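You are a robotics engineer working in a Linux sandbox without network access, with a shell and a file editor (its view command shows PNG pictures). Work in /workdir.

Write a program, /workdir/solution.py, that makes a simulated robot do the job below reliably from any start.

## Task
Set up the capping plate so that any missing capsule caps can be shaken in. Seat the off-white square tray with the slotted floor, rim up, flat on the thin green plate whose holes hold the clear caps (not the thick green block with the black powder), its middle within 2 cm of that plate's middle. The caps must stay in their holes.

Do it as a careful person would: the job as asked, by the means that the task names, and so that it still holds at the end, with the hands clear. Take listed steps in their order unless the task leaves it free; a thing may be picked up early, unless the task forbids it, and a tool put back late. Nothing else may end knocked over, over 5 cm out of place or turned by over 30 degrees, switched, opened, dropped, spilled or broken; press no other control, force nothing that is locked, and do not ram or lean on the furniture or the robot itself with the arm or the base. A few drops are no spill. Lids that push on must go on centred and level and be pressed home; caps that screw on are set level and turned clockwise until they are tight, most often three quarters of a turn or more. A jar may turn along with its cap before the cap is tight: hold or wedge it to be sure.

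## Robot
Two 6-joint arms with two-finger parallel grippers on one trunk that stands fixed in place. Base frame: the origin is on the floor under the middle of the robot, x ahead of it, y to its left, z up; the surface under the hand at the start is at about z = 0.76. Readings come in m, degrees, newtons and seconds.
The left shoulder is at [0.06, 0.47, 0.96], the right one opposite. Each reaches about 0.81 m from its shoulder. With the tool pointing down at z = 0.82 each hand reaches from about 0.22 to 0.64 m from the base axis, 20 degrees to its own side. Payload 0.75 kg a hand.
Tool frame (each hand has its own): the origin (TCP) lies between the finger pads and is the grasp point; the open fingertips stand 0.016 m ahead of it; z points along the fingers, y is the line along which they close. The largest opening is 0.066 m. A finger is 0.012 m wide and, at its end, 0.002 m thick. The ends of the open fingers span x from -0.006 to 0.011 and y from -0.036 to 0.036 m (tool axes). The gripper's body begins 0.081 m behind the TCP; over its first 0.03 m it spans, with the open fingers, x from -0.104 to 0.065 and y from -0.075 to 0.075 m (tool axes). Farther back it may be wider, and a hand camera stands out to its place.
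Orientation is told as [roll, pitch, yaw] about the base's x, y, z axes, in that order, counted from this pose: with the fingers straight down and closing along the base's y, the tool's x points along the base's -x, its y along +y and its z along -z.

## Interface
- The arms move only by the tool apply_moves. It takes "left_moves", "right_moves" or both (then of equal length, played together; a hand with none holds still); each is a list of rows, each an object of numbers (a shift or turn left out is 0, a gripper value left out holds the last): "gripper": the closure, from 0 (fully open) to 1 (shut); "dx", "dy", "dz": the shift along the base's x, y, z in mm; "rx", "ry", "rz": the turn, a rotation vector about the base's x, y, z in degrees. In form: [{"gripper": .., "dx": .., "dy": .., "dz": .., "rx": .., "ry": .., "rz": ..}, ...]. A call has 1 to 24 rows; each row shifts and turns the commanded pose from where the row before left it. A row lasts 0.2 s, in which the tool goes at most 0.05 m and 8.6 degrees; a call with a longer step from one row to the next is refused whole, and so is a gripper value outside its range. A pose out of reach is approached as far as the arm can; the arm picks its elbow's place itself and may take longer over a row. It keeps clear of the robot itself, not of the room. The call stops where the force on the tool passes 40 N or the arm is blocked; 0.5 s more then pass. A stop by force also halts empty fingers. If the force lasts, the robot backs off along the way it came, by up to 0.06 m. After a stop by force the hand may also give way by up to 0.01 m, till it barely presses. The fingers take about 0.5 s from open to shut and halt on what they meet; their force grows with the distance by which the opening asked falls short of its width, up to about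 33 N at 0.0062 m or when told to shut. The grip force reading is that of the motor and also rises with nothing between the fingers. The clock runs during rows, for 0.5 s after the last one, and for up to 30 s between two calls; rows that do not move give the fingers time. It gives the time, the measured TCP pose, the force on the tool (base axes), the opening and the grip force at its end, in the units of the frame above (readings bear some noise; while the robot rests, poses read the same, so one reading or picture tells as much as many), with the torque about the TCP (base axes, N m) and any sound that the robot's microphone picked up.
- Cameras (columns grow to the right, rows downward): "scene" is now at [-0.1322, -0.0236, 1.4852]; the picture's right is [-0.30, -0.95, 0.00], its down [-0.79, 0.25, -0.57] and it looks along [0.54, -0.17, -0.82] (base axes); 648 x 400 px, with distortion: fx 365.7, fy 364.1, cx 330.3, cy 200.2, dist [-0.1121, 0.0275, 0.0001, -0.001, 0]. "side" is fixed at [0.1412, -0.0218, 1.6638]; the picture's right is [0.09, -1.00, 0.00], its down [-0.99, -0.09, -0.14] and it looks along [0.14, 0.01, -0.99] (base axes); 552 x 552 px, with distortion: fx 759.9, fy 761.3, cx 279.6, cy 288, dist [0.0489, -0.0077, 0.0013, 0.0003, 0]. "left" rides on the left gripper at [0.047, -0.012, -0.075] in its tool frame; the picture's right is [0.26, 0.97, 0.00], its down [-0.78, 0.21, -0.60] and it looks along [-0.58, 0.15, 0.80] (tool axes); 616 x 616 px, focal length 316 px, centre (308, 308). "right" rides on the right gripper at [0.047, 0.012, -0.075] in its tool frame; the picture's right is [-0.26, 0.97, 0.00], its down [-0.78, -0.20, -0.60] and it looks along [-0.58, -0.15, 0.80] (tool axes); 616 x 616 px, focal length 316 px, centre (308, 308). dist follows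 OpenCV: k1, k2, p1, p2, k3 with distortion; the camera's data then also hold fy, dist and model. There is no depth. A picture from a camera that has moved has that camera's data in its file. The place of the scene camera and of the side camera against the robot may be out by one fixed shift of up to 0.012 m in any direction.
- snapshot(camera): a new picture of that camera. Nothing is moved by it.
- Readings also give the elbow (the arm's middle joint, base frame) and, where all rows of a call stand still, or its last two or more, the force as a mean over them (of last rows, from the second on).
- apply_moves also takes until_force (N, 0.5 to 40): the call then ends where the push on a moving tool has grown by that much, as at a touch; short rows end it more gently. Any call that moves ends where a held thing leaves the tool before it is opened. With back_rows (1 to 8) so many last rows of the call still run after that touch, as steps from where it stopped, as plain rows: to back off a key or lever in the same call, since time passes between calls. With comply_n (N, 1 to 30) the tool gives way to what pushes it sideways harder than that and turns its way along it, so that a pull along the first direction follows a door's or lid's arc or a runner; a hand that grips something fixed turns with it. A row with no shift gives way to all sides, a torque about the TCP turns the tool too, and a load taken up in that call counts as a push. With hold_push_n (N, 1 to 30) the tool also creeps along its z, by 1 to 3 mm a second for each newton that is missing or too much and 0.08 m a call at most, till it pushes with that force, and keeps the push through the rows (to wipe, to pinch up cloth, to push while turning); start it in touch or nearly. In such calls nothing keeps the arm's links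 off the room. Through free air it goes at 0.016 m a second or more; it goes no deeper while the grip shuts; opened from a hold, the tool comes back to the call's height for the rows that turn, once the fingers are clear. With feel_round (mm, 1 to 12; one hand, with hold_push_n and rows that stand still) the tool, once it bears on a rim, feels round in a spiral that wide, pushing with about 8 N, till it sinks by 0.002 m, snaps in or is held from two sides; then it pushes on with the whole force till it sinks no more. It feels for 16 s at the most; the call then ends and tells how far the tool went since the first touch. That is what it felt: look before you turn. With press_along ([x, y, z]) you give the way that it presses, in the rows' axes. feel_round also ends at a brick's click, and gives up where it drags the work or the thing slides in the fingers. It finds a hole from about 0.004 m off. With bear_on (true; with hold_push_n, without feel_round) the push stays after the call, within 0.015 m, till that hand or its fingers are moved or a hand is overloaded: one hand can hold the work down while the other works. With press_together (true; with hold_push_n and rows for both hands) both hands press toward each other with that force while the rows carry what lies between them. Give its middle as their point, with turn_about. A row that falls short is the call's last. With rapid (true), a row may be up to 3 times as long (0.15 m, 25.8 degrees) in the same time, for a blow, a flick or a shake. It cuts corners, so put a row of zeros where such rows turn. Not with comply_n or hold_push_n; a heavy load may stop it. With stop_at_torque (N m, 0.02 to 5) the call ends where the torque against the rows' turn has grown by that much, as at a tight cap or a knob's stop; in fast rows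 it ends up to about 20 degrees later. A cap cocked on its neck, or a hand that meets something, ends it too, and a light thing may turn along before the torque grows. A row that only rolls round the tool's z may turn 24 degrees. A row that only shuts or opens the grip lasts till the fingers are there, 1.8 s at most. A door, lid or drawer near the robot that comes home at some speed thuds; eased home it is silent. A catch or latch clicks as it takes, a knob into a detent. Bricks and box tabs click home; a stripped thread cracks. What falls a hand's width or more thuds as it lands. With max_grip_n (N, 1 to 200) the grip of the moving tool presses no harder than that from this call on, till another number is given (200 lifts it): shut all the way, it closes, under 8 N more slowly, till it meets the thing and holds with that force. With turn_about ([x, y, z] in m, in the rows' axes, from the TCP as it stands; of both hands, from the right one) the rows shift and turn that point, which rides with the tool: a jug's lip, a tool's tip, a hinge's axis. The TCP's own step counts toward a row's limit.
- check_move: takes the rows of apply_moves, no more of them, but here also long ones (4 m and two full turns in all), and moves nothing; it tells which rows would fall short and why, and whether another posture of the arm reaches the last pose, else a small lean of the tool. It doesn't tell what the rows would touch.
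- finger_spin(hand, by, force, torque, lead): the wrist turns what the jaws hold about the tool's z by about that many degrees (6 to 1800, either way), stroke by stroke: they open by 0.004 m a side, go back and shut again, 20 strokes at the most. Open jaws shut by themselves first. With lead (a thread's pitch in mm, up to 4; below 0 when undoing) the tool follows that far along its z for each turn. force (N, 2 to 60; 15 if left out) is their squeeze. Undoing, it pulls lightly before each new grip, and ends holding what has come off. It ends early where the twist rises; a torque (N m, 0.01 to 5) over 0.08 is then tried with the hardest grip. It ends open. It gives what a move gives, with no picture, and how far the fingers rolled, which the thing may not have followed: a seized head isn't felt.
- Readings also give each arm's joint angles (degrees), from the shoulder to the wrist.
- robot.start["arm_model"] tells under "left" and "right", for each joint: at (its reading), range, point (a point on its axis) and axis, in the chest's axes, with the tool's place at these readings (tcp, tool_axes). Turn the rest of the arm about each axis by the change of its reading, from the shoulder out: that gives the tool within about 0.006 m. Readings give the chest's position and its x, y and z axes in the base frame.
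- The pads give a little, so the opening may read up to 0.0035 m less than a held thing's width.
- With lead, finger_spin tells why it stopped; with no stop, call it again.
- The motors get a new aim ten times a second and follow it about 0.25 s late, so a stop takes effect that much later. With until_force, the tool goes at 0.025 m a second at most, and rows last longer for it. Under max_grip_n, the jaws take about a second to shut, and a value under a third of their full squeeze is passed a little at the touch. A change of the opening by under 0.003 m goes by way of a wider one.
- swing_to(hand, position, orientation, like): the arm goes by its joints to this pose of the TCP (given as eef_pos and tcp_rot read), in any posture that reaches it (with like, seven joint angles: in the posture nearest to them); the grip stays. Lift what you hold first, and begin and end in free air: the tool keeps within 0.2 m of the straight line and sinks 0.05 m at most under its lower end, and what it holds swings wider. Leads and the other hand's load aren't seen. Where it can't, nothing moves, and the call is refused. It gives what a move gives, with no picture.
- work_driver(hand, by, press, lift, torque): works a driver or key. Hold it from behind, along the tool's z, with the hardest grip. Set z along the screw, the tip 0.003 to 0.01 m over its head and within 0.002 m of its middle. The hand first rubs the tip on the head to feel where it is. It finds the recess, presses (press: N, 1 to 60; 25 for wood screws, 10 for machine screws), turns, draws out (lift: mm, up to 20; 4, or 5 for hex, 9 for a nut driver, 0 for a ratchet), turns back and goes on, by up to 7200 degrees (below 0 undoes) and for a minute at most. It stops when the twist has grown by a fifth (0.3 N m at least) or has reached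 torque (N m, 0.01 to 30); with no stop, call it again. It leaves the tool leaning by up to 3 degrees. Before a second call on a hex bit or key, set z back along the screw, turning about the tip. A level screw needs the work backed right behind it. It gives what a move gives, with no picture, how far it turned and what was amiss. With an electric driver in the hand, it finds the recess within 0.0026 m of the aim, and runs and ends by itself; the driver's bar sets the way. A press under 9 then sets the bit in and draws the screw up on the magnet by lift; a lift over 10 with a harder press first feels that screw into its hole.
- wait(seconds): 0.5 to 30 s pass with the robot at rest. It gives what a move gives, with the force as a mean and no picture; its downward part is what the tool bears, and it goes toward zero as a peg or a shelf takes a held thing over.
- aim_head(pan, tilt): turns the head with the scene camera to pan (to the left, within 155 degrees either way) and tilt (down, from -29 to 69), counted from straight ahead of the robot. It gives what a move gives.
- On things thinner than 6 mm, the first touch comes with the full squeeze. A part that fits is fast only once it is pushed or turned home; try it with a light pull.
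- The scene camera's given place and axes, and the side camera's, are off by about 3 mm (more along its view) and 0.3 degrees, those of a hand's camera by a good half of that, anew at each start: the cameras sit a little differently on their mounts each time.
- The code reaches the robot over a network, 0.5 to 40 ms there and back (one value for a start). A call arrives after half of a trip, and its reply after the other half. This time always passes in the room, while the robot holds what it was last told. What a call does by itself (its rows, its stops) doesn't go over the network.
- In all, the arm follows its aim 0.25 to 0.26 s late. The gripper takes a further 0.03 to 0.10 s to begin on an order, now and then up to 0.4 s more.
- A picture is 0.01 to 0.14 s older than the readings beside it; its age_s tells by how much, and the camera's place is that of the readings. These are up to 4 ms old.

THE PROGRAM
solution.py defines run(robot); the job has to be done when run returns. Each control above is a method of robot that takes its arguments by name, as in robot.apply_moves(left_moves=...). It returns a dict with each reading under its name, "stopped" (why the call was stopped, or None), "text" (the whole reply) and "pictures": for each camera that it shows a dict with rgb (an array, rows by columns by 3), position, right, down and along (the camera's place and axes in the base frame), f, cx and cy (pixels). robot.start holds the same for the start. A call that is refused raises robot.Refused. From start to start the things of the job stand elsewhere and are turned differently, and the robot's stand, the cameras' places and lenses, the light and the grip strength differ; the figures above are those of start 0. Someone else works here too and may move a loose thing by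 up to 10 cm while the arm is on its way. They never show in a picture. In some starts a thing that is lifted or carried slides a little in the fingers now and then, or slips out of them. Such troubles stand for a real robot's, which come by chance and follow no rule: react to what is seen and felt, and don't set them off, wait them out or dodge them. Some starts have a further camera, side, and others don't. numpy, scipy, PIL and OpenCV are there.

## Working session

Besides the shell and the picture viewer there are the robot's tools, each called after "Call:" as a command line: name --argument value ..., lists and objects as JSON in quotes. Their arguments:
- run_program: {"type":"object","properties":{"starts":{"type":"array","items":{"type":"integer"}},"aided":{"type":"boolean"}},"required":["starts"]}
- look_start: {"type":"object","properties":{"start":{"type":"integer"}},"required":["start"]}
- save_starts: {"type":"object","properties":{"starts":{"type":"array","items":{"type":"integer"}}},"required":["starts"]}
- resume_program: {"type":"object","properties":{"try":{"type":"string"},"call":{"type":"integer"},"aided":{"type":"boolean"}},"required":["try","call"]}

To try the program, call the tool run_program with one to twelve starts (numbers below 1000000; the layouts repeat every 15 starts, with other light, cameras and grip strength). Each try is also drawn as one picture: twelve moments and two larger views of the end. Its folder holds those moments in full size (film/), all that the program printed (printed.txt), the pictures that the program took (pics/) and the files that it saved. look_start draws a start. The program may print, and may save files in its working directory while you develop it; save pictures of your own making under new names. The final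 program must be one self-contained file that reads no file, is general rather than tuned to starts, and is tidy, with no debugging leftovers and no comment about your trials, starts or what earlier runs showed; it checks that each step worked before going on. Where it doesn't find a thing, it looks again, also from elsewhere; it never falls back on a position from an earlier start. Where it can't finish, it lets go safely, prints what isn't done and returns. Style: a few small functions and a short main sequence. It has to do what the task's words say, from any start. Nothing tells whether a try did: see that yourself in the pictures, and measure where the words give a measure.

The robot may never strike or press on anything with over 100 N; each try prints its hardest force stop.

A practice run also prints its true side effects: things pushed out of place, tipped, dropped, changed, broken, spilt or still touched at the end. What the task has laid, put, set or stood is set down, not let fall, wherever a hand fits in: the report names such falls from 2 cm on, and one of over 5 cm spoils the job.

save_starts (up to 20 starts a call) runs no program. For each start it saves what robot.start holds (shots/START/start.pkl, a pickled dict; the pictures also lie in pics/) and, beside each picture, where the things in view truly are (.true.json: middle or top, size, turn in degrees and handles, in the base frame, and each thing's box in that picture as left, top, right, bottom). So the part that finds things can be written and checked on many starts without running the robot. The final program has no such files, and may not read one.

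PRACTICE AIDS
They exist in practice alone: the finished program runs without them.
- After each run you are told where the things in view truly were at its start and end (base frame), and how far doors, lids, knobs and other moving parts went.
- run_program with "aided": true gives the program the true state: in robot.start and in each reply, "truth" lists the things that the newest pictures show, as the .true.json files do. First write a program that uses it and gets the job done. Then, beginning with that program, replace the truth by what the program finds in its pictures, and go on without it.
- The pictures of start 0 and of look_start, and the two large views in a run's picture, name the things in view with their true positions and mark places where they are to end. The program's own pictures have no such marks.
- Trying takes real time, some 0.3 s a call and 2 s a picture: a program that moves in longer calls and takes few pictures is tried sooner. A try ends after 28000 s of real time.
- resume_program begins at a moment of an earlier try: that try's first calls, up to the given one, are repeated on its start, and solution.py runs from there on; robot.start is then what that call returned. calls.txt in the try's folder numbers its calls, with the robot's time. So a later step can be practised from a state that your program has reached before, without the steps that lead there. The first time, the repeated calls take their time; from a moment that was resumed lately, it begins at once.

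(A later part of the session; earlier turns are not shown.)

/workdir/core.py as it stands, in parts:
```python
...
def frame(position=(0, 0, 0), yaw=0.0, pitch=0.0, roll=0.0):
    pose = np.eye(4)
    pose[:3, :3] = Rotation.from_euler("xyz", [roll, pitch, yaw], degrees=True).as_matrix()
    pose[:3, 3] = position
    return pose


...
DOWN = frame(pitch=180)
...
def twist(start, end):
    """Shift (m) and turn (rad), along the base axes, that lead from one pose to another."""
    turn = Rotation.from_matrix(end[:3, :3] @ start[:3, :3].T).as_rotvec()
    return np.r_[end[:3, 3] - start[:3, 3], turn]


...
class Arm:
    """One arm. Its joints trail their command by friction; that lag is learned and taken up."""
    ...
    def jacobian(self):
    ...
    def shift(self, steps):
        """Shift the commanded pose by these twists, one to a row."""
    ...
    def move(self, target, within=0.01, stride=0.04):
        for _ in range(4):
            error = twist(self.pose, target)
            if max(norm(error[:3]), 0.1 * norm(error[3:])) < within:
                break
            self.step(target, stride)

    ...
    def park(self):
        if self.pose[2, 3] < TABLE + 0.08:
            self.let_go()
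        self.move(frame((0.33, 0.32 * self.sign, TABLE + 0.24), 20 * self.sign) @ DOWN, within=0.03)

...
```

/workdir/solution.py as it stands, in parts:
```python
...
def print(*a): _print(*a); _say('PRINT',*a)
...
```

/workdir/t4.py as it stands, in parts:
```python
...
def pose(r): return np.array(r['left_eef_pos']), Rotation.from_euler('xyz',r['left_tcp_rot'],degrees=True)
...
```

```bash
cd /workdir; sed -n 1,88p runs/008_start0/log.txt | cut -c1-150; echo ......; grep -n -B8 -A3 "STOP" runs/008_start0/log.txt | cut -c1-150
```

```text
[1 2.4]     step left [ 331.7  316.7 1001.6] err [ 1.7 -3.3  1.6] [ 0.1 -0.3 -0.2] w0.0658 r0.391 j49
[2 4.6]     step right [ 329.4 -317.9  999.3] err [-0.6  2.1 -0.7] [-0.3  0.3  0.5] w0.0659 r0.391 j49
[4 5.8] survey ('[374.4 107.9 775.1] y-100.0 t0.4', '[ 325.4 -168.8  772. ] y-169.3 t0.0') | T [0.377, 0.106, 0.774] t0 rel [ 54. 275. -12.] y-20 P[0.
[6 12.5]     step right [298.3  83.6 871. ] err [ 0.3 -3.4 -1.8] [-2.1 -0.5 -0.3] w0.0659 r0.549 j164
[7 12.5] tray [373.8 102.4 768.2] y-105.7 t3.5 | T [0.377, 0.106, 0.774] t0 rel [ 54. 275. -12.] y-20 P[0.323, -0.169] c0
[8 14.2]     step right [299.   99.4 833.3] err [-0.1 -1.7  1. ] [-1. -0. -0.] w0.0659 r0.551 j168
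[9 14.2] tray None | T [0.368, 0.159, 0.774] t0 rel [ 45. 328. -12.] y-19 P[0.323, -0.169] c0
[10 14.2] tray None | T [0.368, 0.159, 0.774] t0 rel [ 45. 328. -12.] y-19 P[0.323, -0.169] c0
PRINT Looking again: the right hand can't see the tray
[12 17.6]     step right [299.8  92.3 868.2] err [  0.1  -8.9 -24.8] [-4.3  0.5  1. ] w0.0279 r0.563 j169
[13 22.7]     step right [ 336.1 -308.4 1027.1] err [ 6.1 11.6 27.1] [ 1.2  5.2 -0.8] w0.0279 r0.391 j48
[14 24.1]     step right [ 328.6 -321.7 1002.5] err [-1.4 -1.7  2.5] [-0.3  0.6  0.4] w0.0279 r0.391 j48
[16 25.1] survey ('[365.9 161.3 773.9] y-98.9 t0.2', '[ 325.3 -168.5  772. ] y-169.4 t0.0') | T [0.368, 0.159, 0.774] t0 rel [ 45. 328. -12.] y-19 P[0
[18 30.7]     step left [374.2 239.4 876.9] err [-6.   3.1 -0.1] [0.3 0.7 0.1] w0.0658 r0.413 j27
[19 30.7] tray [370.3 168.9 763.9] y-9.2 t2.0 | T [0.368, 0.159, 0.774] t0 rel [ 45. 328. -12.] y-19 P[0.323, -0.169] c0
[20 32.4]     step left [387.2 241.2 833.6] err [4.4 0.5 5.3] [-0.9 -0.9  0. ] w0.0658 r0.407 j27
[21 33.5]     step left [384.3 242.3 825.6] err [ 1.5  1.6 -2.7] [-0.1  0.1  0. ] w0.0658 r0.407 j27
[22 33.5] tray [370.  166.9 764.2] y-9.2 t2.3 | T [0.368, 0.159, 0.774] t0 rel [ 45. 328. -12.] y-19 P[0.323, -0.169] c0
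[23 35.0]     step left [379.8 239.2 826.2] err [-2.7  0.7 -2.8] [ 0.3  0.3 -0.1] w0.0658 r0.409 j28
[24 36.1]     step left [381.7 238.6 828.6] err [-0.8  0.1 -0.4] [ 0.   0.4 -0.1] w0.0658 r0.409 j28
[25 36.1] tray [370.4 167.1 764.2] y-9.2 t2.2 | T [0.368, 0.159, 0.774] t0 rel [ 45. 328. -12.] y-19 P[0.323, -0.169] c0
[27 39.3]     step left [384.5 239.2 801.9] err [ 2.1 -0.6  0.9] [ 0.  -0.2  0.3] w0.0281 r0.403 j29
[28 40.9]     step left [381.4 239.6 789.2] err [-1.  -0.6  0.2] [-0.3  0.1 -0.1] w0.0281 r0.401 j28
[29 42.0] pick_up ('left', 'lean', 0, 0.0021, array([ 2.3,  3.9, -3. ]), array([ 2.4,  0.1, -0.3])) | T [0.368, 0.162, 0.774] t0 rel [ 45. 331. -12.] 
[30 43.6]     step left [382.2 239.5 822.3] err [ 1.1 -0.4 -1.9] [0.4 0.2 0.1] w0.0021 r0.405 j28
[30 43.6] carry [368.6 162.2 770. ] y-8.9 t0.0 | T [0.369, 0.161, 0.807] t1 rel [ 46. 330.  21.] y-19 P[0.323, -0.169] c0
[31 44.9]     step left [371.  208.2 818.8] err [-2.5  2.2 -4.2] [0.3 0.3 0.1] w0.0024 r0.420 j36
[32 46.0]     step left [374.2 205.1 824. ] err [ 0.7 -0.9  1. ] [-0.1 -0.1 -0. ] w0.0021 r0.420 j36
[33 47.4]     step left [364.5 175.1 821.8] err [-0.3  2.8 -1.8] [ 0.1 -0.  -0.1] w0.0021 r0.436 j42
[34 48.9]     step left [356.3 136.4 823.5] err [ 0.2 -2.  -0.7] [ 0.1  0.1 -0.1] w0.0021 r0.454 j50
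[34 48.9] carry [355.  60. 770.] y0.0 t0.0 | T [0.354, 0.056, 0.801] t2 rel [ 31. 225.  15.] y-10 P[0.323, -0.169] c0
[35 50.5]     step left [357.6 137.5 799.4] err [1.3 1.1 1.2] [ 0.5 -0.7 -0.1] w0.0021 r0.453 j50
[36 51.8]     step left [358.6 136.4 794.8] err [ 1.  -1.1  6.6] [-0.3 -0.2 -0. ] w0.0021 r0.452 j50
[38 55.7]     step left [361.9 132.3 855.7] err [ 3.2 -4.   1.1] [-0.2 -0.2  0.2] w0.0284 r0.461 j50
[38 55.7] set_down  | T [0.356, 0.056, 0.774] t0 rel [ 33. 225. -12.] y-10 P[0.323, -0.169] c0
[39 58.7]     step left [ 335.8  313.5 1012.2] err [ 5.8 -6.5 12.2] [-0.6 -1.1 -0.2] w0.0284 r0.391 j49
[41 59.7] survey ('[353.7  58.4 775.4] y-90.0 t0.1', '[ 325.3 -168.5  772. ] y-169.4 t0.0') | T [0.356, 0.056, 0.774] t0 rel [ 33. 225. -12.] y-10 P[0
[43 65.3]     step right [357.5 -20.1 874.4] err [ 0.2 -3.9 -2.6] [ 0.3 -0.5 -0.4] w0.066 r0.555 j57
[44 65.3] tray [360.3  61.3 771.8] y-5.6 t2.7 | T [0.356, 0.056, 0.774] t0 rel [ 33. 225. -12.] y-10 P[0.323, -0.169] c0
[45 67.0]     step right [348.1 -24.7 822.7] err [-5.8 -8.8 -7.9] [-2.   1.3  0.6] w0.066 r0.540 j61
[46 68.3]     step right [356.3 -13.5 832.1] err [2.4 2.4 1.5] [ 0.6 -0.2 -0.2] w0.066 r0.540 j61
[47 68.3] tray [360.9  59.2 772. ] y-5.9 t2.6 | T [0.356, 0.056, 0.774] t0 rel [ 33. 225. -12.] y-10 P[0.323, -0.169] c0
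[48 70.0]     step right [353.1 -19.6 823.2] err [-0.8 -1.6 -7.6] [-0.6  0.   0.1] w0.066 r0.538 j61
[49 71.1]     step right [355.3 -18.2 829.4] err [ 1.4 -0.2 -1.4] [-0.1 -0.1 -0.1] w0.066 r0.538 j61
[50 71.1] tray [361.5  58.9 771.8] y-5.9 t2.5 | T [0.356, 0.056, 0.774] t0 rel [ 33. 225. -12.] y-10 P[0.323, -0.169] c0
[52 74.1]     step right [353.9 -18.4 802.5] err [-0.3 -1.3 -0.3] [-0.1  0.2 -0.1] w0.0277 r0.536 j61
[53 75.5]     step right [352.8 -18.6 787.7] err [-1.2 -2.  -3.1] [-0.5  0.3 -0.1] w0.0277 r0.536 j61
[54 76.6]     step right [354.5 -15.9 791.1] err [0.5 0.7 0.3] [-0.2 -0.3  0. ] w0.0277 r0.536 j62
[55 77.7] pick_up ('right', 'lean', 0, 0.0024, array([-3. , -0.6, -1.3]), array([ 2.4,  0.7, -5.9])) | T [0.356, 0.059, 0.775] t0 rel [ 33. 228. -11.]
[56 79.3]     step right [356.6 -14.2 824.6] err [ 1.1  0.1 -4.5] [-0.4 -0.1  0.1] w0.0024 r0.541 j62
[56 79.3] carry [357.3  58.8 770. ] y-0.0 t0.0 | T [0.358, 0.059, 0.805] t1 rel [ 35. 228.  19.] y-10 P[0.323, -0.169] c0
[57 80.8]     step right [357.  -48.5 832.9] err [2.9 5.3 7.8] [ 0.7 -0.1 -0.1] w0.0024 r0.508 j58
[58 82.0]     step right [354.3 -55.  826.1] err [ 0.2 -1.2  1. ] [ 0.1 -0.1  0.2] w0.0024 r0.508 j58
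[59 83.5]     step right [351.6 -92.3 831.7] err [-0.   1.1  6. ] [ 0.5 -0.2  0.1] w0.0024 r0.475 j54
[60 84.7]     step right [349.6 -95.3 822. ] err [-2.  -1.9 -3.7] [-0.3  0.4 -0.1] w0.0024 r0.475 j54
[61 86.2]     step right [ 349.3 -132.5  828.5] err [0.1 0.5 2.2] [ 0.1 -0.1  0.4] w0.0024 r0.442 j49
[62 87.7]     step right [ 346.8 -172.8  829.8] err [ 0.1 -0.3  3. ] [ 0.5  0.1 -0.1] w0.0024 r0.412 j44
[63 89.3]     step right [ 344.7 -211.3  829. ] err [0.5 0.7 1.6] [ 0.1  0.4 -0.3] w0.0024 r0.383 j39
[64 90.8]     step right [ 341.1 -251.1  830.4] err [-0.7  0.3  2.4] [ 0.5 -0.2  0.3] w0.0024 r0.356 j33
[65 92.3]     step right [ 340.5 -289.7  830.3] err [1.2 1.1 1.8] [ 0.3  0.2 -0.1] w0.0024 r0.331 j26
[66 94.0]     step right [ 336.2 -330.1  831.3] err [-0.6  0.1  2.2] [ 0.2  0.2 -0.1] w0.0024 r0.310 j19
[66 94.0] carry [ 325.3 -258.5  772. ] y10.6 t0.0 | T [0.322, -0.257, 0.814] t0 rel [ -1. -88.  28.] y1 P[0.323, -0.169] c0
[69 101.6]     step left [308.9 -66.7 967.3] err [ 7.  -3.5 -7.4] [ 0.7  1.  -0.1] w0.0661 r0.540 j-17
[70 102.8]     step left [301.2 -61.7 959.1] err [ -0.7   1.5 -15.6] [ 1.9  0.7 -0.4] w0.0661 r0.540 j-16
[71 104.1]     step left [296.8 -64.6 973. ] err [-5.1 -1.4 -1.7] [-0.3  1.2  0.1] w0.0661 r0.540 j-16
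[72 104.1] plate [ 327.8 -155.   764.8] y10.9 t3.1 | T [0.321, -0.258, 0.814] t0 rel [ -2. -89.  28.] y1 P[0.323, -0.169] c0
[73 105.8]     step right [ 339.1 -301.3  836. ] err [ 2.7 -1.2  5.4] [ 0.1 -0.  -0. ] w0.0024 r0.325 j23
[74 107.0]     step right [ 336.5 -299.1  829.9] err [ 0.1  1.  -0.7] [ 0.  -0.3  0.2] w0.0024 r0.325 j24
[75 108.3]     step right [ 336.9 -271.9  828.9] err [ 0.3 -1.7 -0.9] [ 0.  -0.1  0.1] w0.0024 r0.341 j28
[76 109.7]     step right [ 337.7 -239.7  830. ] err [0.9 0.5 0.9] [ 0.  -0.  -0.1] w0.0024 r0.359 j32
[76 109.7] carry [ 325.3 -168.5  772. ] y10.6 t0.0 | T [0.324, -0.167, 0.812] t0 rel [ 1.  2. 26.] y1 P[0.323, -0.169] c0
[77 109.7] tray OFF [ 1.7 -0.1 23.7] y0.7 t1.3 | T [0.324, -0.167, 0.812] t0 rel [ 1.  2. 26.] y1 P[0.323, -0.169] c0
[78 111.5]     step right [ 335.1 -239.   813.1] err [ 0.   1.3 -0.4] [ 0.1  0.1 -0.1] w0.0024 r0.352 j31
[79 111.5] tray OFF [-0.9  2.8  3.2] y-0.1 t0.6 | T [0.322, -0.166, 0.791] t1 rel [-1.  3.  5.] y0 P[0.323, -0.169] c3
[80 113.0]     step right [ 332.9 -243.9  816. ] err [-2.5 -1.5 -3. ] [-0.3  0.6 -0.3] w0.0024 r0.350 j32
[81 113.0] tray OFF [-2.6 -2.3  5. ] y-0.3 t0.3 | T [0.32, -0.171, 0.794] t1 rel [-3. -2.  8.] y0 P[0.323, -0.169] c3
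[82 114.5]     step right [ 335.8 -241.4  819.6] err [-0.2  1.1 -0. ] [ 0.1 -0.1 -0.4] w0.0024 r0.352 j31
[83 114.5] tray OFF [0.5 0.2 9.1] y-0.4 t0.1 | T [0.323, -0.168, 0.798] t1 rel [ 0.  1. 12.] y0 P[0.323, -0.169] c3
[84 116.0]     step right [ 336.  -241.3  813.5] err [ 0.2  0.3 -1. ] [ 0.1 -0.2 -0.2] w0.0024 r0.351 j31
[85 116.0] tray OFF [0.6 0.3 3.1] y-0.1 t0.3 | T [0.323, -0.168, 0.791] t1 rel [0. 1. 5.] y0 P[0.323, -0.169] c3
[86 117.4]     step right [ 335.2 -241.5  812.2] err [-0.3 -0.1  1.5] [ 0.  -0.1  0. ] w0.0024 r0.351 j31
[87 117.4] tray OFF [-0.5  0.2  1.6] y0.1 t0.2 | T [0.322, -0.168, 0.79] t1 rel [-1.  1.  4.] y1 P[0.323, -0.169] c3
[89 120.8]     step right [ 337.1 -239.4  871.3] err [2.9 2.  1.1] [ 0.  -0.   0.2] w0.028 r0.364 j32
[90 123.2]     step right [ 332.4 -316.8 1001.3] err [2.4 3.2 1.3] [-0.4 -0.5 -0. ] w0.028 r0.391 j50
[91 123.2] tray OFF [ 1.5 -1.2 -3.1] y-0.2 t1.0 | T [0.324, -0.17, 0.786] t0 rel [ 1. -1.  0.] y0 P[0.323, -0.169] c10
[91 123.2] seat OFF [ 1.5 -1.2 -3.1] y-0.2 t1.0 | T [0.324, -0.17, 0.786] t0 rel [ 1. -1.  0.] y0 P[0.323, -0.169] c10
PRINT [91 123.2] seat OFF [ 1.5 -1.2 -3.1] y-0.2 t1.0 | T [0.324, -0.17, 0.786] t0 rel [ 1. -1.  0.] y0 P[0.323, -0.169] c10
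[93 130.0]     step left [ 338.5  320.  1021.2] err [ 8.5  0.  21.2] [ 2.7 -1.6  0. ] w0.0661 r0.391 j51
......
162-[173 225.3]     step right [ 335.7 -248.5  841.3] err [ 0.5  0.1 -0.1] [ 0.  -0.3 -0.1] w0.066 r0.359 j32
163-[174 225.3] tray [ 329.9 -158.9  782.9] y4.4 t1.8 | T [0.322, -0.163, 0.786] t0 rel [0. 0. 0.] y1 P[0.322, -0.163] c8
164-[176 228.7]     step right [ 335.2 -236.4  813.6] err [-0.5 -1.7 -0.9] [-0.2  0.3  0.3] w0.028 r0.362 j33
165-[177 230.0]     step right [ 335.2 -234.5  802.9] err [-0.5 -0.2  0.4] [ 0.  -0.1 -0.1] w0.028 r0.361 j34
166-[178 231.1] pick_up ('right', 'lean', 0, 0.0021, array([-10.1,   4.2,  -1.6]), array([ 1.9,  0.1, -6.7])) | T [0.322, -0.162, 0.786] t0 rel [0. 0.
167-[179 232.5]     step right [ 334.7 -234.3  821.7] err [-0.3  0.3 -4.4] [-0.2  0.2 -0.4] w0.0021 r0.364 j35
168-[179 232.5] carry [ 331.3 -164.9  770. ] y11.1 t0.0 | T [0.322, -0.162, 0.804] t1 rel [ 0.  0. 18.] y-1 P[0.322, -0.162] c7
169-[180 233.8]     step right [ 335.  -263.2  826.8] err [2.4 2.5 3.6] [ 0.4 -0.5 -0.1] w0.0041 r0.343 j31
170:   STOP 181 stopped in row 3 (right hand): the held thing left the tool; the commanded pose is now the measured one
171:PRINT STOP 181 stopped in row 3 (right hand): the held thing left the tool; the commanded pose is now the measured 
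172-PRINT Looking again: the right hand was stopped: stopped in row 3 (right hand): the held thing left the tool; the commanded pose is now the measur
173-[183 238.1]     step right [ 332.7 -265.3  878.1] err [-1.3 -0.2 -7.4] [-0.4  0.9  0.2] w0.028 r0.360 j31
174-[184 240.2]     step right [ 334.1 -317.2 1001.8] err [4.1 2.8 1.8] [-0.7 -0.2  0.4] w0.028 r0.391 j49
```

```bash
cd /workdir; cut -c1-150 runs/008_start1/log.txt | sed -n 14,90p; head -c 3000 runs/003_start4/printed.txt
```

```text
[17 23.3]     step left [390.3 191.5 790.6] err [-0.  -1.  -0.2] [-0.1  0.  -0.2] w0.0278 r0.436 j74
[18 24.4] pick_up ('left', 'lean', 0, 0.0022, array([-4.4,  0. , -1.6]), array([ 4.1, -2.3, -2.6])) | T [0.428, 0.128, 0.774] t0 rel [  3. 302. -12.] 
[19 25.9]     step left [390.4 192.2 820.7] err [-0.4  0.2 -5.2] [ 0.3  0.4 -0.1] w0.0022 r0.440 j74
[20 27.1]     step left [391.6 191.7 827.5] err [ 0.8 -0.3  1.6] [-0.  -0.1 -0.1] w0.0022 r0.440 j74
[20 27.1] carry [434.2 128.7 770. ] y31.9 t0.0 | T [0.428, 0.128, 0.81] t1 rel [  3. 302.  24.] y14 P[0.425, -0.174] c0
[21 29.0]     step left [395.5 179.2 823.7] err [-3.1  2.1 -3.5] [0.2 0.4 0. ] w0.0022 r0.455 j59
[22 30.1]     step left [398.9 176.9 827.5] err [ 0.3 -0.2  0.3] [ 0.5  0.2 -0.2] w0.0022 r0.455 j59
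[23 32.0]     step left [405.7 157.7 822.8] err [-1.2  0.6 -3.9] [-0.5  0.5 -0. ] w0.0022 r0.474 j44
[24 34.0]     step left [414.1 129.5 824.6] err [-0.9 -2.3 -1.3] [-0.3  0.3  0.5] w0.0022 r0.497 j30
[24 34.0] carry [400.  60. 770.] y-15.0 t0.0 | T [0.392, 0.057, 0.807] t2 rel [-33. 231.  21.] y-33 P[0.425, -0.174] c0
[25 35.5]     step left [413.6 130.3 798.7] err [-0.5  0.8 -1.2] [-0.   0.  -0.6] w0.0022 r0.495 j30
[26 36.6]     step left [414.3 129.3 791.5] err [ 0.7 -1.   1.6] [-0.1 -0.1 -0. ] w0.0022 r0.494 j30
[28 39.6]     step left [418.6 126.9 851.2] err [ 4.  -3.6  1.6] [-0.2 -0.2 -0.2] w0.0282 r0.501 j29
[28 39.6] set_down  | T [0.392, 0.058, 0.774] t0 rel [-33. 232. -12.] y-34 P[0.425, -0.174] c0
[29 43.0]     step left [ 340.1  316.3 1016.9] err [10.1 -3.7 16.9] [ 0.2 -1.6  0.6] w0.0282 r0.391 j50
[31 44.0] survey ('[395.5  57.8 773.1] y-105.4 t0.3', '[ 431.6 -174.4  772. ] y-162.1 t0.0') | T [0.392, 0.058, 0.774] t0 rel [-33. 232. -12.] y-34 P[
[33 49.5]     step right [380.8 -15.9 876.2] err [ 3.  -1.6 -0.8] [ 0.4 -0.9  0.1] w0.0661 r0.568 j70
[34 49.5] tray [396.8  60.3 767.7] y-15.5 t4.4 | T [0.392, 0.058, 0.774] t0 rel [-33. 232. -12.] y-34 P[0.425, -0.174] c0
[35 51.4]     step right [367.4 -17.1 825.2] err [-5.3 -7.6 -5.7] [-1.4  0.7  0. ] w0.0661 r0.560 j74
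[36 52.6]     step right [371.6 -11.4 826.2] err [-1.1 -1.9 -4.7] [-0.9  0.3 -0.2] w0.0661 r0.560 j74
[37 53.9]     step right [372.9  -9.2 827.9] err [ 0.2  0.3 -3. ] [-0.3  0.2 -0.2] w0.0661 r0.560 j74
[38 53.9] tray [392.9  64.1 769.8] y-15.1 t4.8 | T [0.392, 0.058, 0.774] t0 rel [-33. 232. -12.] y-34 P[0.425, -0.174] c0
[39 55.5]     step right [367.5  -4.2 830.3] err [-1.   2.  -2.2] [-0.1 -0.2  0.1] w0.0661 r0.559 j75
[40 56.6]     step right [368.3  -4.4 831.6] err [-0.2  1.8 -0.9] [ 0.1 -0.2  0.1] w0.0661 r0.559 j75
[41 57.7]     step right [369.8  -6.6 833. ] err [ 1.3 -0.4  0.5] [0.3 0.  0.1] w0.0661 r0.559 j74
[42 57.7] tray [393.   63.7 770.1] y-14.9 t4.4 | T [0.392, 0.058, 0.774] t0 rel [-33. 232. -12.] y-34 P[0.425, -0.174] c0
[44 60.9]     step right [369.9  -8.1 804.9] err [-1.4 -0.3  0.2] [-0.2  0.   0.1] w0.028 r0.556 j74
[45 62.2]     step right [372.4  -8.7 791.9] err [ 0.3 -0.6 -0.8] [0.3 0.1 0. ] w0.028 r0.555 j74
[46 63.4] pick_up ('right', 'lean', 0, 0.0019, array([-5.7,  6.2,  0.5]), array([-1.8, -4.3,  0.5])) | T [0.391, 0.057, 0.774] t0 rel [-34. 231. -12.]
[47 64.9]     step right [372.8  -9.7 822.8] err [ 0.2 -1.1 -4.4] [-0.5  0.1 -0. ] w0.0019 r0.557 j74
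[47 64.9] carry [397.7  58.  770. ] y-15.4 t0.0 | T [0.391, 0.056, 0.804] t1 rel [-34. 230.  18.] y-34 P[0.425, -0.174] c0
[48 66.4]     step right [380.6 -44.3 827.6] err [-0.7  2.2  4.2] [ 0.6  0.2 -0.2] w0.0019 r0.533 j67
[49 67.9]     step right [392.  -83.4 825.5] err [ 2.2 -0.4  1.5] [0.2 0.2 0.3] w0.0019 r0.511 j60
[50 69.3]     step right [ 396.2 -118.7  826.8] err [-2.2  0.5  2.3] [ 0.2  0.1 -0.1] w0.0019 r0.490 j54
[51 70.9]     step right [ 406.1 -154.3  827.4] err [-0.9  0.8  2.3] [0.3 0.3 0.1] w0.0019 r0.471 j46
[52 72.4]     step right [ 415.9 -190.   827.8] err [0.3 0.7 2.2] [ 0.6  0.4 -0.1] w0.0019 r0.455 j38
[53 73.7]     step right [ 424.  -223.6  826.3] err [-0.2  2.3  0.3] [ 0.1 -0.1 -0.1] w0.0019 r0.442 j31
[54 75.2]     step right [ 432.8 -259.3  827.3] err [0.1 1.5 0.9] [0.5 0.4 0.1] w0.0019 r0.431 j22
[55 76.6]     step right [ 440.1 -296.5  827.6] err [-1.  -1.1  0.8] [0.5 0.2 0. ] w0.0019 r0.422 j14
[56 77.9]     step right [ 451.7 -328.2  827.8] err [2.2 1.6 0.6] [ 0.4  0.1 -0.1] w0.0019 r0.417 j6
[56 77.9] carry [ 431.6 -264.4  772. ] y17.9 t0.0 | T [0.427, -0.26, 0.808] t1 rel [  2. -86.  22.] y-2 P[0.425, -0.174] c0
[58 84.5]     step left [391.8 -41.6 978.8] err [ 8.7 -0.6  1.6] [-0.9  0.7 -0.3] w0.066 r0.539 j-20
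[59 84.5] plate [ 427.1 -164.4  761.5] y16.5 t3.8 | T [0.425, -0.262, 0.809] t1 rel [  0. -88.  23.] y-2 P[0.425, -0.174] c0
[60 86.2]     step right [ 454.3 -303.   829.5] err [ 3.3 -4.3  1.9] [-0.4  0.5  0.4] w0.0019 r0.430 j9
[61 87.3]     step right [ 448.6 -295.1  826.2] err [-2.4  3.6 -1.4] [ 1.   0.7 -0.9] w0.0019 r0.430 j10
[62 88.8]     step right [ 452.1 -269.2  829.1] err [1.9 0.  1.7] [ 0.1 -0.  -0.1] w0.0019 r0.441 j13
[63 90.1]     step right [ 447.8 -240.3  825.8] err [-1.7 -0.5 -1.4] [-0.1  0.3 -0.2] w0.0019 r0.455 j17
[63 90.1] carry [ 431.6 -174.4  772. ] y17.9 t0.0 | T [0.423, -0.174, 0.806] t2 rel [-2.  0. 20.] y-2 P[0.425, -0.174] c0
[64 90.1] tray OFF [-2.5 -2.5 17.8] y-1.7 t1.5 | T [0.423, -0.174, 0.806] t2 rel [-2.  0. 20.] y-2 P[0.425, -0.174] c0
[65 91.7]     step right [ 454.  -240.5  814.7] err [ 1.9 -1.6 -0.3] [ 0.1 -0.2  0.1] w0.0019 r0.454 j14
[66 91.7] tray OFF [ 2.7 -2.1  9. ] y0.0 t0.5 | T [0.428, -0.175, 0.797] t0 rel [ 3. -1. 11.] y0 P[0.425, -0.174] c0
[67 93.2]     step right [ 446.8 -240.2  810.6] err [-4.1 -1.2 -4.1] [-0.4  0.4  0. ] w0.0019 r0.454 j14
[68 93.2] tray OFF [-4.7 -1.5  4.5] y0.1 t0.7 | T [0.42, -0.175, 0.793] t1 rel [-5. -1.  7.] y0 P[0.425, -0.174] c0
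[69 94.6]     step right [ 450.4 -238.2  814.9] err [-0.4  0.6  0.4] [-0.1 -0.   0.1] w0.0019 r0.454 j14
[70 94.6] tray OFF [-1.4  0.2  9.1] y0.1 t0.1 | T [0.424, -0.172, 0.797] t0 rel [-1.  2. 11.] y0 P[0.425, -0.174] c0
[71 96.0]     step right [ 452.4 -237.2  811.6] err [0.9 1.9 1.6] [ 0.2 -0.4  0.3] w0.0019 r0.454 j14
[72 96.0] tray OFF [1.1 0.9 6.2] y0.3 t0.6 | T [0.426, -0.172, 0.794] t1 rel [1. 2. 8.] y0 P[0.425, -0.174] c0
[73 97.5]     step right [ 452.2 -238.2  815.7] err [1.3 0.3 1.3] [ 0.2 -0.2  0.2] w0.0019 r0.454 j14
[74 97.5] tray OFF [ 0.6  0.2 10.4] y0.3 t0.4 | T [0.425, -0.172, 0.799] t0 rel [ 0.  2. 13.] y0 P[0.425, -0.174] c0
[75 99.0]     step right [ 450.9 -238.8  809.2] err [-0.3  0.4 -1.9] [0.1 0.3 0.2] w0.0019 r0.454 j14
[76 99.0] tray OFF [-0.6 -0.2  4.1] y0.1 t0.2 | T [0.424, -0.173, 0.792] t0 rel [-1.  1.  6.] y0 P[0.425, -0.174] c0
[77 100.4]     step right [ 450.5 -239.2  805.8] err [-0.8 -0.2  0.6] [ 0.1 -0.3 -0.2] w0.0019 r0.453 j14
[78 100.4] tray OFF [-0.5 -0.6  0.6] y-0.0 t0.2 | T [0.424, -0.174, 0.789] t0 rel [-1.  0.  3.] y0 P[0.425, -0.174] c2
[80 103.8]     step right [ 453.5 -236.3  866.5] err [3.5 2.4 0.7] [ 0.  -0.1 -0.1] w0.028 r0.461 j14
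[81 106.7]     step right [ 337.7 -316.1 1014.1] err [ 7.7  3.9 14.1] [-1.  -1.8 -0.3] w0.028 r0.391 j51
[82 106.7] tray OFF [ 1.3 -1.4 -2.2] y-0.1 t0.1 | T [0.426, -0.175, 0.786] t0 rel [ 1. -1.  0.] y0 P[0.425, -0.174] c7
[82 106.7] seat OFF [ 1.3 -1.4 -2.2] y-0.1 t0.1 | T [0.426, -0.175, 0.786] t0 rel [ 1. -1.  0.] y0 P[0.425, -0.174] c7
PRINT [82 106.7] seat OFF [ 1.3 -1.4 -2.2] y-0.1 t0.1 | T [0.426, -0.175, 0.786] t0 rel [ 1. -1.  0.] y0 P[0.425, -0.174] c7
[83 112.5]     step left [ 333.3  320.6 1002.3] err [3.3 0.6 2.3] [ 1.2  0.1 -0.4] w0.066 r0.391 j49
PRINT The tray is seated on the capping plate.
END 83 112.5 | T [0.426, -0.175, 0.786] t0 rel [ 1. -1.  0.] y0 P[0.425, -0.174] c7
['stopped', 'text', 't', 'left_eef_pos', 'left_tcp_rot', 'left_force', 'left_torque', 'left_gripper_width', 'left_grip_force', 'left_joint angles', 'left_elbow', 'right_eef_pos', 'right_tcp_rot', 'right_force', 'right_torque', 'right_gripper_width', 'right_grip_force', 'right_joint angles', 'right_elbow', "left joints allow a turn about the tool's z of", 'chest position', 'chest axes', 'head pan, tilt', 'truth', 'pictures', 'arm_model']
```

```bash
cd /workdir; cat > exp2.py <<'E'

def run(robot):
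    import pickle
    arms = Arm(robot, "left"), Arm(robot, "right")
    data=[]
    for arm in arms: arm.park()
    for arm in arms:
        for rho in (0.28,0.38,0.48,0.55):
            b=np.radians(-45*arm.sign)
            P=frame((*(arm.shoulder[:2]+rho*np.array([np.cos(b),np.sin(b)])),0.87))@DOWN
            arm.move(P,0.01)
            for sgn in (1,-1,1,-1):
                J=arm.jacobian()
                d=np.radians(np.array([1.5,-5.0,1.5,1.5,1.5,1.5]))*sgn
                arm.shift([J@d/5]*5)
                lag=np.linalg.pinv(arm.jacobian(),0.01)@twist(arm.pose,arm.command)
                data.append((arm.side,rho,sgn,np.array(arm.angles),np.degrees(lag),arm.pose.copy()))
        arm.park()
    pickle.dump(data,open('lag.pkl','wb'))
E
cat core.py exp2.py > solution.py
python3 - <<'E'
import glob,os
from PIL import Image
print([os.path.basename(f) for f in sorted(glob.glob('runs/008_start4/pics/*.png'))][:14])
print([os.path.basename(f) for f in sorted(glob.glob('runs/008_start0/pics/*.png'))])
E
grep "tray None" runs/008_start0/log.txt | cut -c1-100
```

```text
['000_left.png', '000_right.png', '000_scene.png', '000_side.png', '005_scene.png', '008_left.png', '012_left.png', '018_scene.png', '021_left.png', '022_left.png', '026_scene.png', '029_left.png', '032_left.png', '035_left.png']
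['000_left.png', '000_right.png', '000_scene.png', '000_side.png', '005_scene.png', '009_right.png', '011_right.png', '012_right.png', '020_scene.png', '024_left.png', '027_left.png', '031_left.png', '051_scene.png', '055_right.png', '058_right.png', '062_right.png', '089_left.png', '095_left.png', '098_left.png', '100_left.png', '102_left.png', '104_left.png', '107_left.png', '111_left.png', '116_scene.png', '119_right.png', '123_right.png', '124_right.png', '127_scene.png', '130_right.png', '133_right.png', '137_right.png', '155_left.png', '160_left.png', '162_left.png', '164_left.png', '166_left.png', '168_left.png', '171_left.png', '173_left.png', '177_left.png', '182_scene.png', '185_right.png', '188_right.png', '189_right.png', '193_scene.png', '196_right.png', '199_right.png', '203_right.png', '217_scene.png', '220_right.png', '222_right.png', '223_right.png', '226_scene.png', '229_right.png', '230_right.png', '232_right.png', '234_right.png', '235_right.png', '247_left.png', '252_left.png', '254_left.png', '256_left.png', '258_left.png', '260_left.png', '262_left.png', '264_left.png', '269_left.png']
[9 14.2] tray None | T [0.368, 0.159, 0.774] t0 rel [ 45. 328. -12.] y-19 P[0.323, -0.169] c0
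[10 14.2] tray None | T [0.368, 0.159, 0.774] t0 rel [ 45. 328. -12.] y-19 P[0.323, -0.169] c0
[101 138.3] tray None | T [0.324, -0.17, 0.786] t0 rel [ 1. -1.  0.] y0 P[0.323, -0.169] c9
[102 138.3] tray None | T [0.324, -0.17, 0.786] t0 rel [ 1. -1.  0.] y0 P[0.323, -0.169] c9
[160 210.7] tray None | T [0.322, -0.163, 0.786] t0 rel [0. 0. 0.] y1 P[0.322, -0.163] c8
[161 210.7] tray None | T [0.322, -0.163, 0.786] t0 rel [0. 0. 0.] y1 P[0.322, -0.163] c9
[191 247.3] tray None | T [0.322, -0.189, 0.79] t0 rel [  0. -27.   4.] y-1 P[0.322, -0.162] c6
[192 247.3] tray None | T [0.322, -0.189, 0.79] t0 rel [  0. -27.   4.] y-1 P[0.322, -0.162] c6
[198 255.1] tray None | T [0.322, -0.189, 0.79] t0 rel [  0. -27.   4.] y-1 P[0.322, -0.162] c6
[203 258.4] tray None | T [0.322, -0.189, 0.79] t0 rel [  0. -27.   4.] y-1 P[0.322, -0.162] c6
```

Call:
run_program --starts '[1,4,9]'

```text
start 1: the program ran to its end; ended at 77 s after 44 calls; force stops 0; side effects: none; picture: runs/009_start1/film.png
truly, at the start (base frame, m): capsule shaker tray middle [0.428, 0.128, 0.774], turned 32.0 degrees; capping plate face top [0.425, -0.174, 0.772], turned -72.0 degrees; capsule cap middle [0.355, -0.149, 0.77], turned -127.0 degrees; capsule cap middle [0.364, -0.132, 0.77], turned 55.0 degrees; capsule cap middle [0.368, -0.145, 0.77], turned -94.0 degrees; capsule cap middle [0.376, -0.128, 0.77], turned 169.0 degrees; capsule cap middle [0.372, -0.157, 0.77], turned 20.0 degrees; capping plate middle [0.425, -0.174, 0.766], turned -72.0 degrees; middle plate middle [0.677, 0.136, 0.764], turned -91.0 degrees
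truly, at the end (base frame, m): capsule shaker tray middle [0.449, 0.212, 0.774], turned 35.0 degrees; capping plate face top [0.425, -0.174, 0.772], turned -72.0 degrees; capsule cap middle [0.387, -0.248, 0.77], turned 175.0 degrees; capsule cap middle [0.383, -0.235, 0.77], turned -13.0 degrees; capsule cap middle [0.4, -0.244, 0.77], turned 6.0 degrees; capsule cap middle [0.379, -0.223, 0.77], turned -34.0 degrees; capsule cap middle [0.395, -0.231, 0.77], turned -160.0 degrees; capsule cap middle [0.375, -0.21, 0.77], turned -47.0 degrees; capsule cap middle [0.408, -0.227, 0.77], turned 105.0 degrees; capsule cap middle [0.388, -0.206, 0.77], turned 44.0 degrees; capsule cap middle [0.371, -0.198, 0.77], turned -177.0 degrees; capsule cap middle [0.4, -0.203, 0.77], turned -11.0 degrees; capsule cap middle [0.384, -0.194, 0.77], turned -168.0 degrees; capsule cap middle [0.367, -0.186, 0.77], turned -33.0 degrees; capsule cap middle [0.396, -0.19, 0.77], turned 85.0 degrees; capsule cap middle [0.412, -0.199, 0.77], turned -111.0 degrees
truly, parts that move: sprung hole plate slides from 0 (shut) to 14 (open) mm: -0 at the start, -0 to -0 on the way, -0 at the end

start 4: the program ran to its end; ended at 77 s after 45 calls; force stops 0; side effects: none; picture: runs/009_start4/film.png
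truly, at the start (base frame, m): capsule shaker tray middle [0.381, 0.181, 0.774], turned -164.0 degrees; capping plate face top [0.35, -0.039, 0.772], turned -168.0 degrees; capsule cap middle [0.283, -0.006, 0.77], turned -90.0 degrees; capsule cap middle [0.335, -0.062, 0.77], turned -145.0 degrees; capsule cap middle [0.337, -0.009, 0.77], turned -11.0 degrees; capsule cap middle [0.334, 0.004, 0.77], turned 96.0 degrees; capsule cap middle [0.352, -0.019, 0.77], turned -141.0 degrees; capsule cap middle [0.332, 0.017, 0.77], turned 87.0 degrees; capsule cap middle [0.35, -0.006, 0.77], turned -173.0 degrees; capsule cap middle [0.347, 0.007, 0.77], turned -68.0 degrees; capsule cap middle [0.344, 0.02, 0.77], turned -129.0 degrees; capsule cap middle [0.365, -0.016, 0.77], turned -71.0 degrees; capsule cap middle [0.368, -0.029, 0.77], turned -81.0 degrees; capsule cap middle [0.363, -0.003, 0.77], turned 47.0 degrees; capping plate middle [0.35, -0.039, 0.766], turned -168.0 degrees; capsule cap middle [0.36, 0.01, 0.77], turned -58.0 degrees
truly, at the end (base frame, m): capsule shaker tray middle [0.393, 0.24, 0.774], turned -157.0 degrees; capping plate face top [0.35, -0.039, 0.772], turned -168.0 degrees; capsule cap middle [0.394, -0.09, 0.77], turned -69.0 degrees; capsule cap middle [0.407, -0.087, 0.77], turned 94.0 degrees; capsule cap middle [0.419, -0.084, 0.77], turned 125.0 degrees; capsule cap middle [0.335, -0.062, 0.77], turned -145.0 degrees; capping plate middle [0.35, -0.039, 0.766], turned -168.0 degrees; capsule cap middle [0.368, -0.029, 0.77], turned -81.0 degrees; capsule cap middle [0.38, -0.026, 0.77], turned 57.0 degrees; capsule cap middle [0.352, -0.019, 0.77], turned -141.0 degrees; capsule cap middle [0.393, -0.023, 0.77], turned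 -137.0 degrees; capsule cap middle [0.395, 0.03, 0.77], turned 112.0 degrees; capsule cap middle [0.383, 0.028, 0.77], turned 137.0 degrees; capsule cap middle [0.365, -0.016, 0.77], turned -71.0 degrees; capsule cap middle [0.37, 0.025, 0.77], turned -76.0 degrees; capsule cap middle [0.357, 0.022, 0.77], turned 153.0 degrees

start 9: the program ran to its end; ended at 78 s after 45 calls; force stops 0; side effects: none; picture: runs/009_start9/film.png
truly, at the start (base frame, m): capsule shaker tray middle [0.414, 0.133, 0.774], turned 41.0 degrees; capping plate face top [0.375, -0.197, 0.772], turned -52.0 degrees; capsule cap middle [0.389, -0.162, 0.77], turned -75.0 degrees; capsule cap middle [0.381, -0.151, 0.77], turned 124.0 degrees; capsule cap middle [0.378, -0.17, 0.77], turned 57.0 degrees; capsule cap middle [0.399, -0.154, 0.77], turned 169.0 degrees; capsule cap middle [0.397, -0.172, 0.77], turned 170.0 degrees; capsule cap middle [0.37, -0.16, 0.77], turned 1.0 degrees; capsule cap middle [0.391, -0.143, 0.77], turned -102.0 degrees; capsule cap middle [0.386, -0.18, 0.77], turned -85.0 degrees; capsule cap middle [0.407, -0.164, 0.77], turned -163.0 degrees; capsule cap middle [0.372, -0.141, 0.77], turned -112.0 degrees; capsule cap middle [0.368, -0.178, 0.77], turned 166.0 degrees; capsule cap middle [0.362, -0.149, 0.77], turned 80.0 degrees; capsule cap middle [0.409, -0.146, 0.77], turned 2.0 degrees; capsule cap middle [0.383, -0.133, 0.77], turned 94.0 degrees
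truly, at the end (base frame, m): capsule shaker tray middle [0.414, 0.133, 0.774], turned 41.0 degrees; capping plate face top [0.375, -0.197, 0.772], turned -52.0 degrees; capsule cap middle [0.365, -0.279, 0.77], turned -165.0 degrees; capsule cap middle [0.357, -0.269, 0.77], turned 8.0 degrees; capsule cap middle [0.375, -0.271, 0.77], turned 26.0 degrees; capsule cap middle [0.349, -0.259, 0.77], turned -14.0 degrees; capsule cap middle [0.367, -0.261, 0.77], turned -140.0 degrees; capsule cap middle [0.341, -0.248, 0.77], turned -27.0 degrees; capsule cap middle [0.359, -0.251, 0.77], turned 13.0 degrees; capsule cap middle [0.377, -0.253, 0.77], turned 125.0 degrees; capsule cap middle [0.351, -0.24, 0.77], turned 64.0 degrees; capsule cap middle [0.333, -0.238, 0.77], turned -157.0 degrees; capsule cap middle [0.369, -0.243, 0.77], turned 2.0 degrees; capsule cap middle [0.396, -0.255, 0.77], turned 50.0 degrees; capsule cap middle [0.343, -0.23, 0.77], turned -148.0 degrees; capsule cap middle [0.388, -0.245, 0.77], turned 13.0 degrees
```

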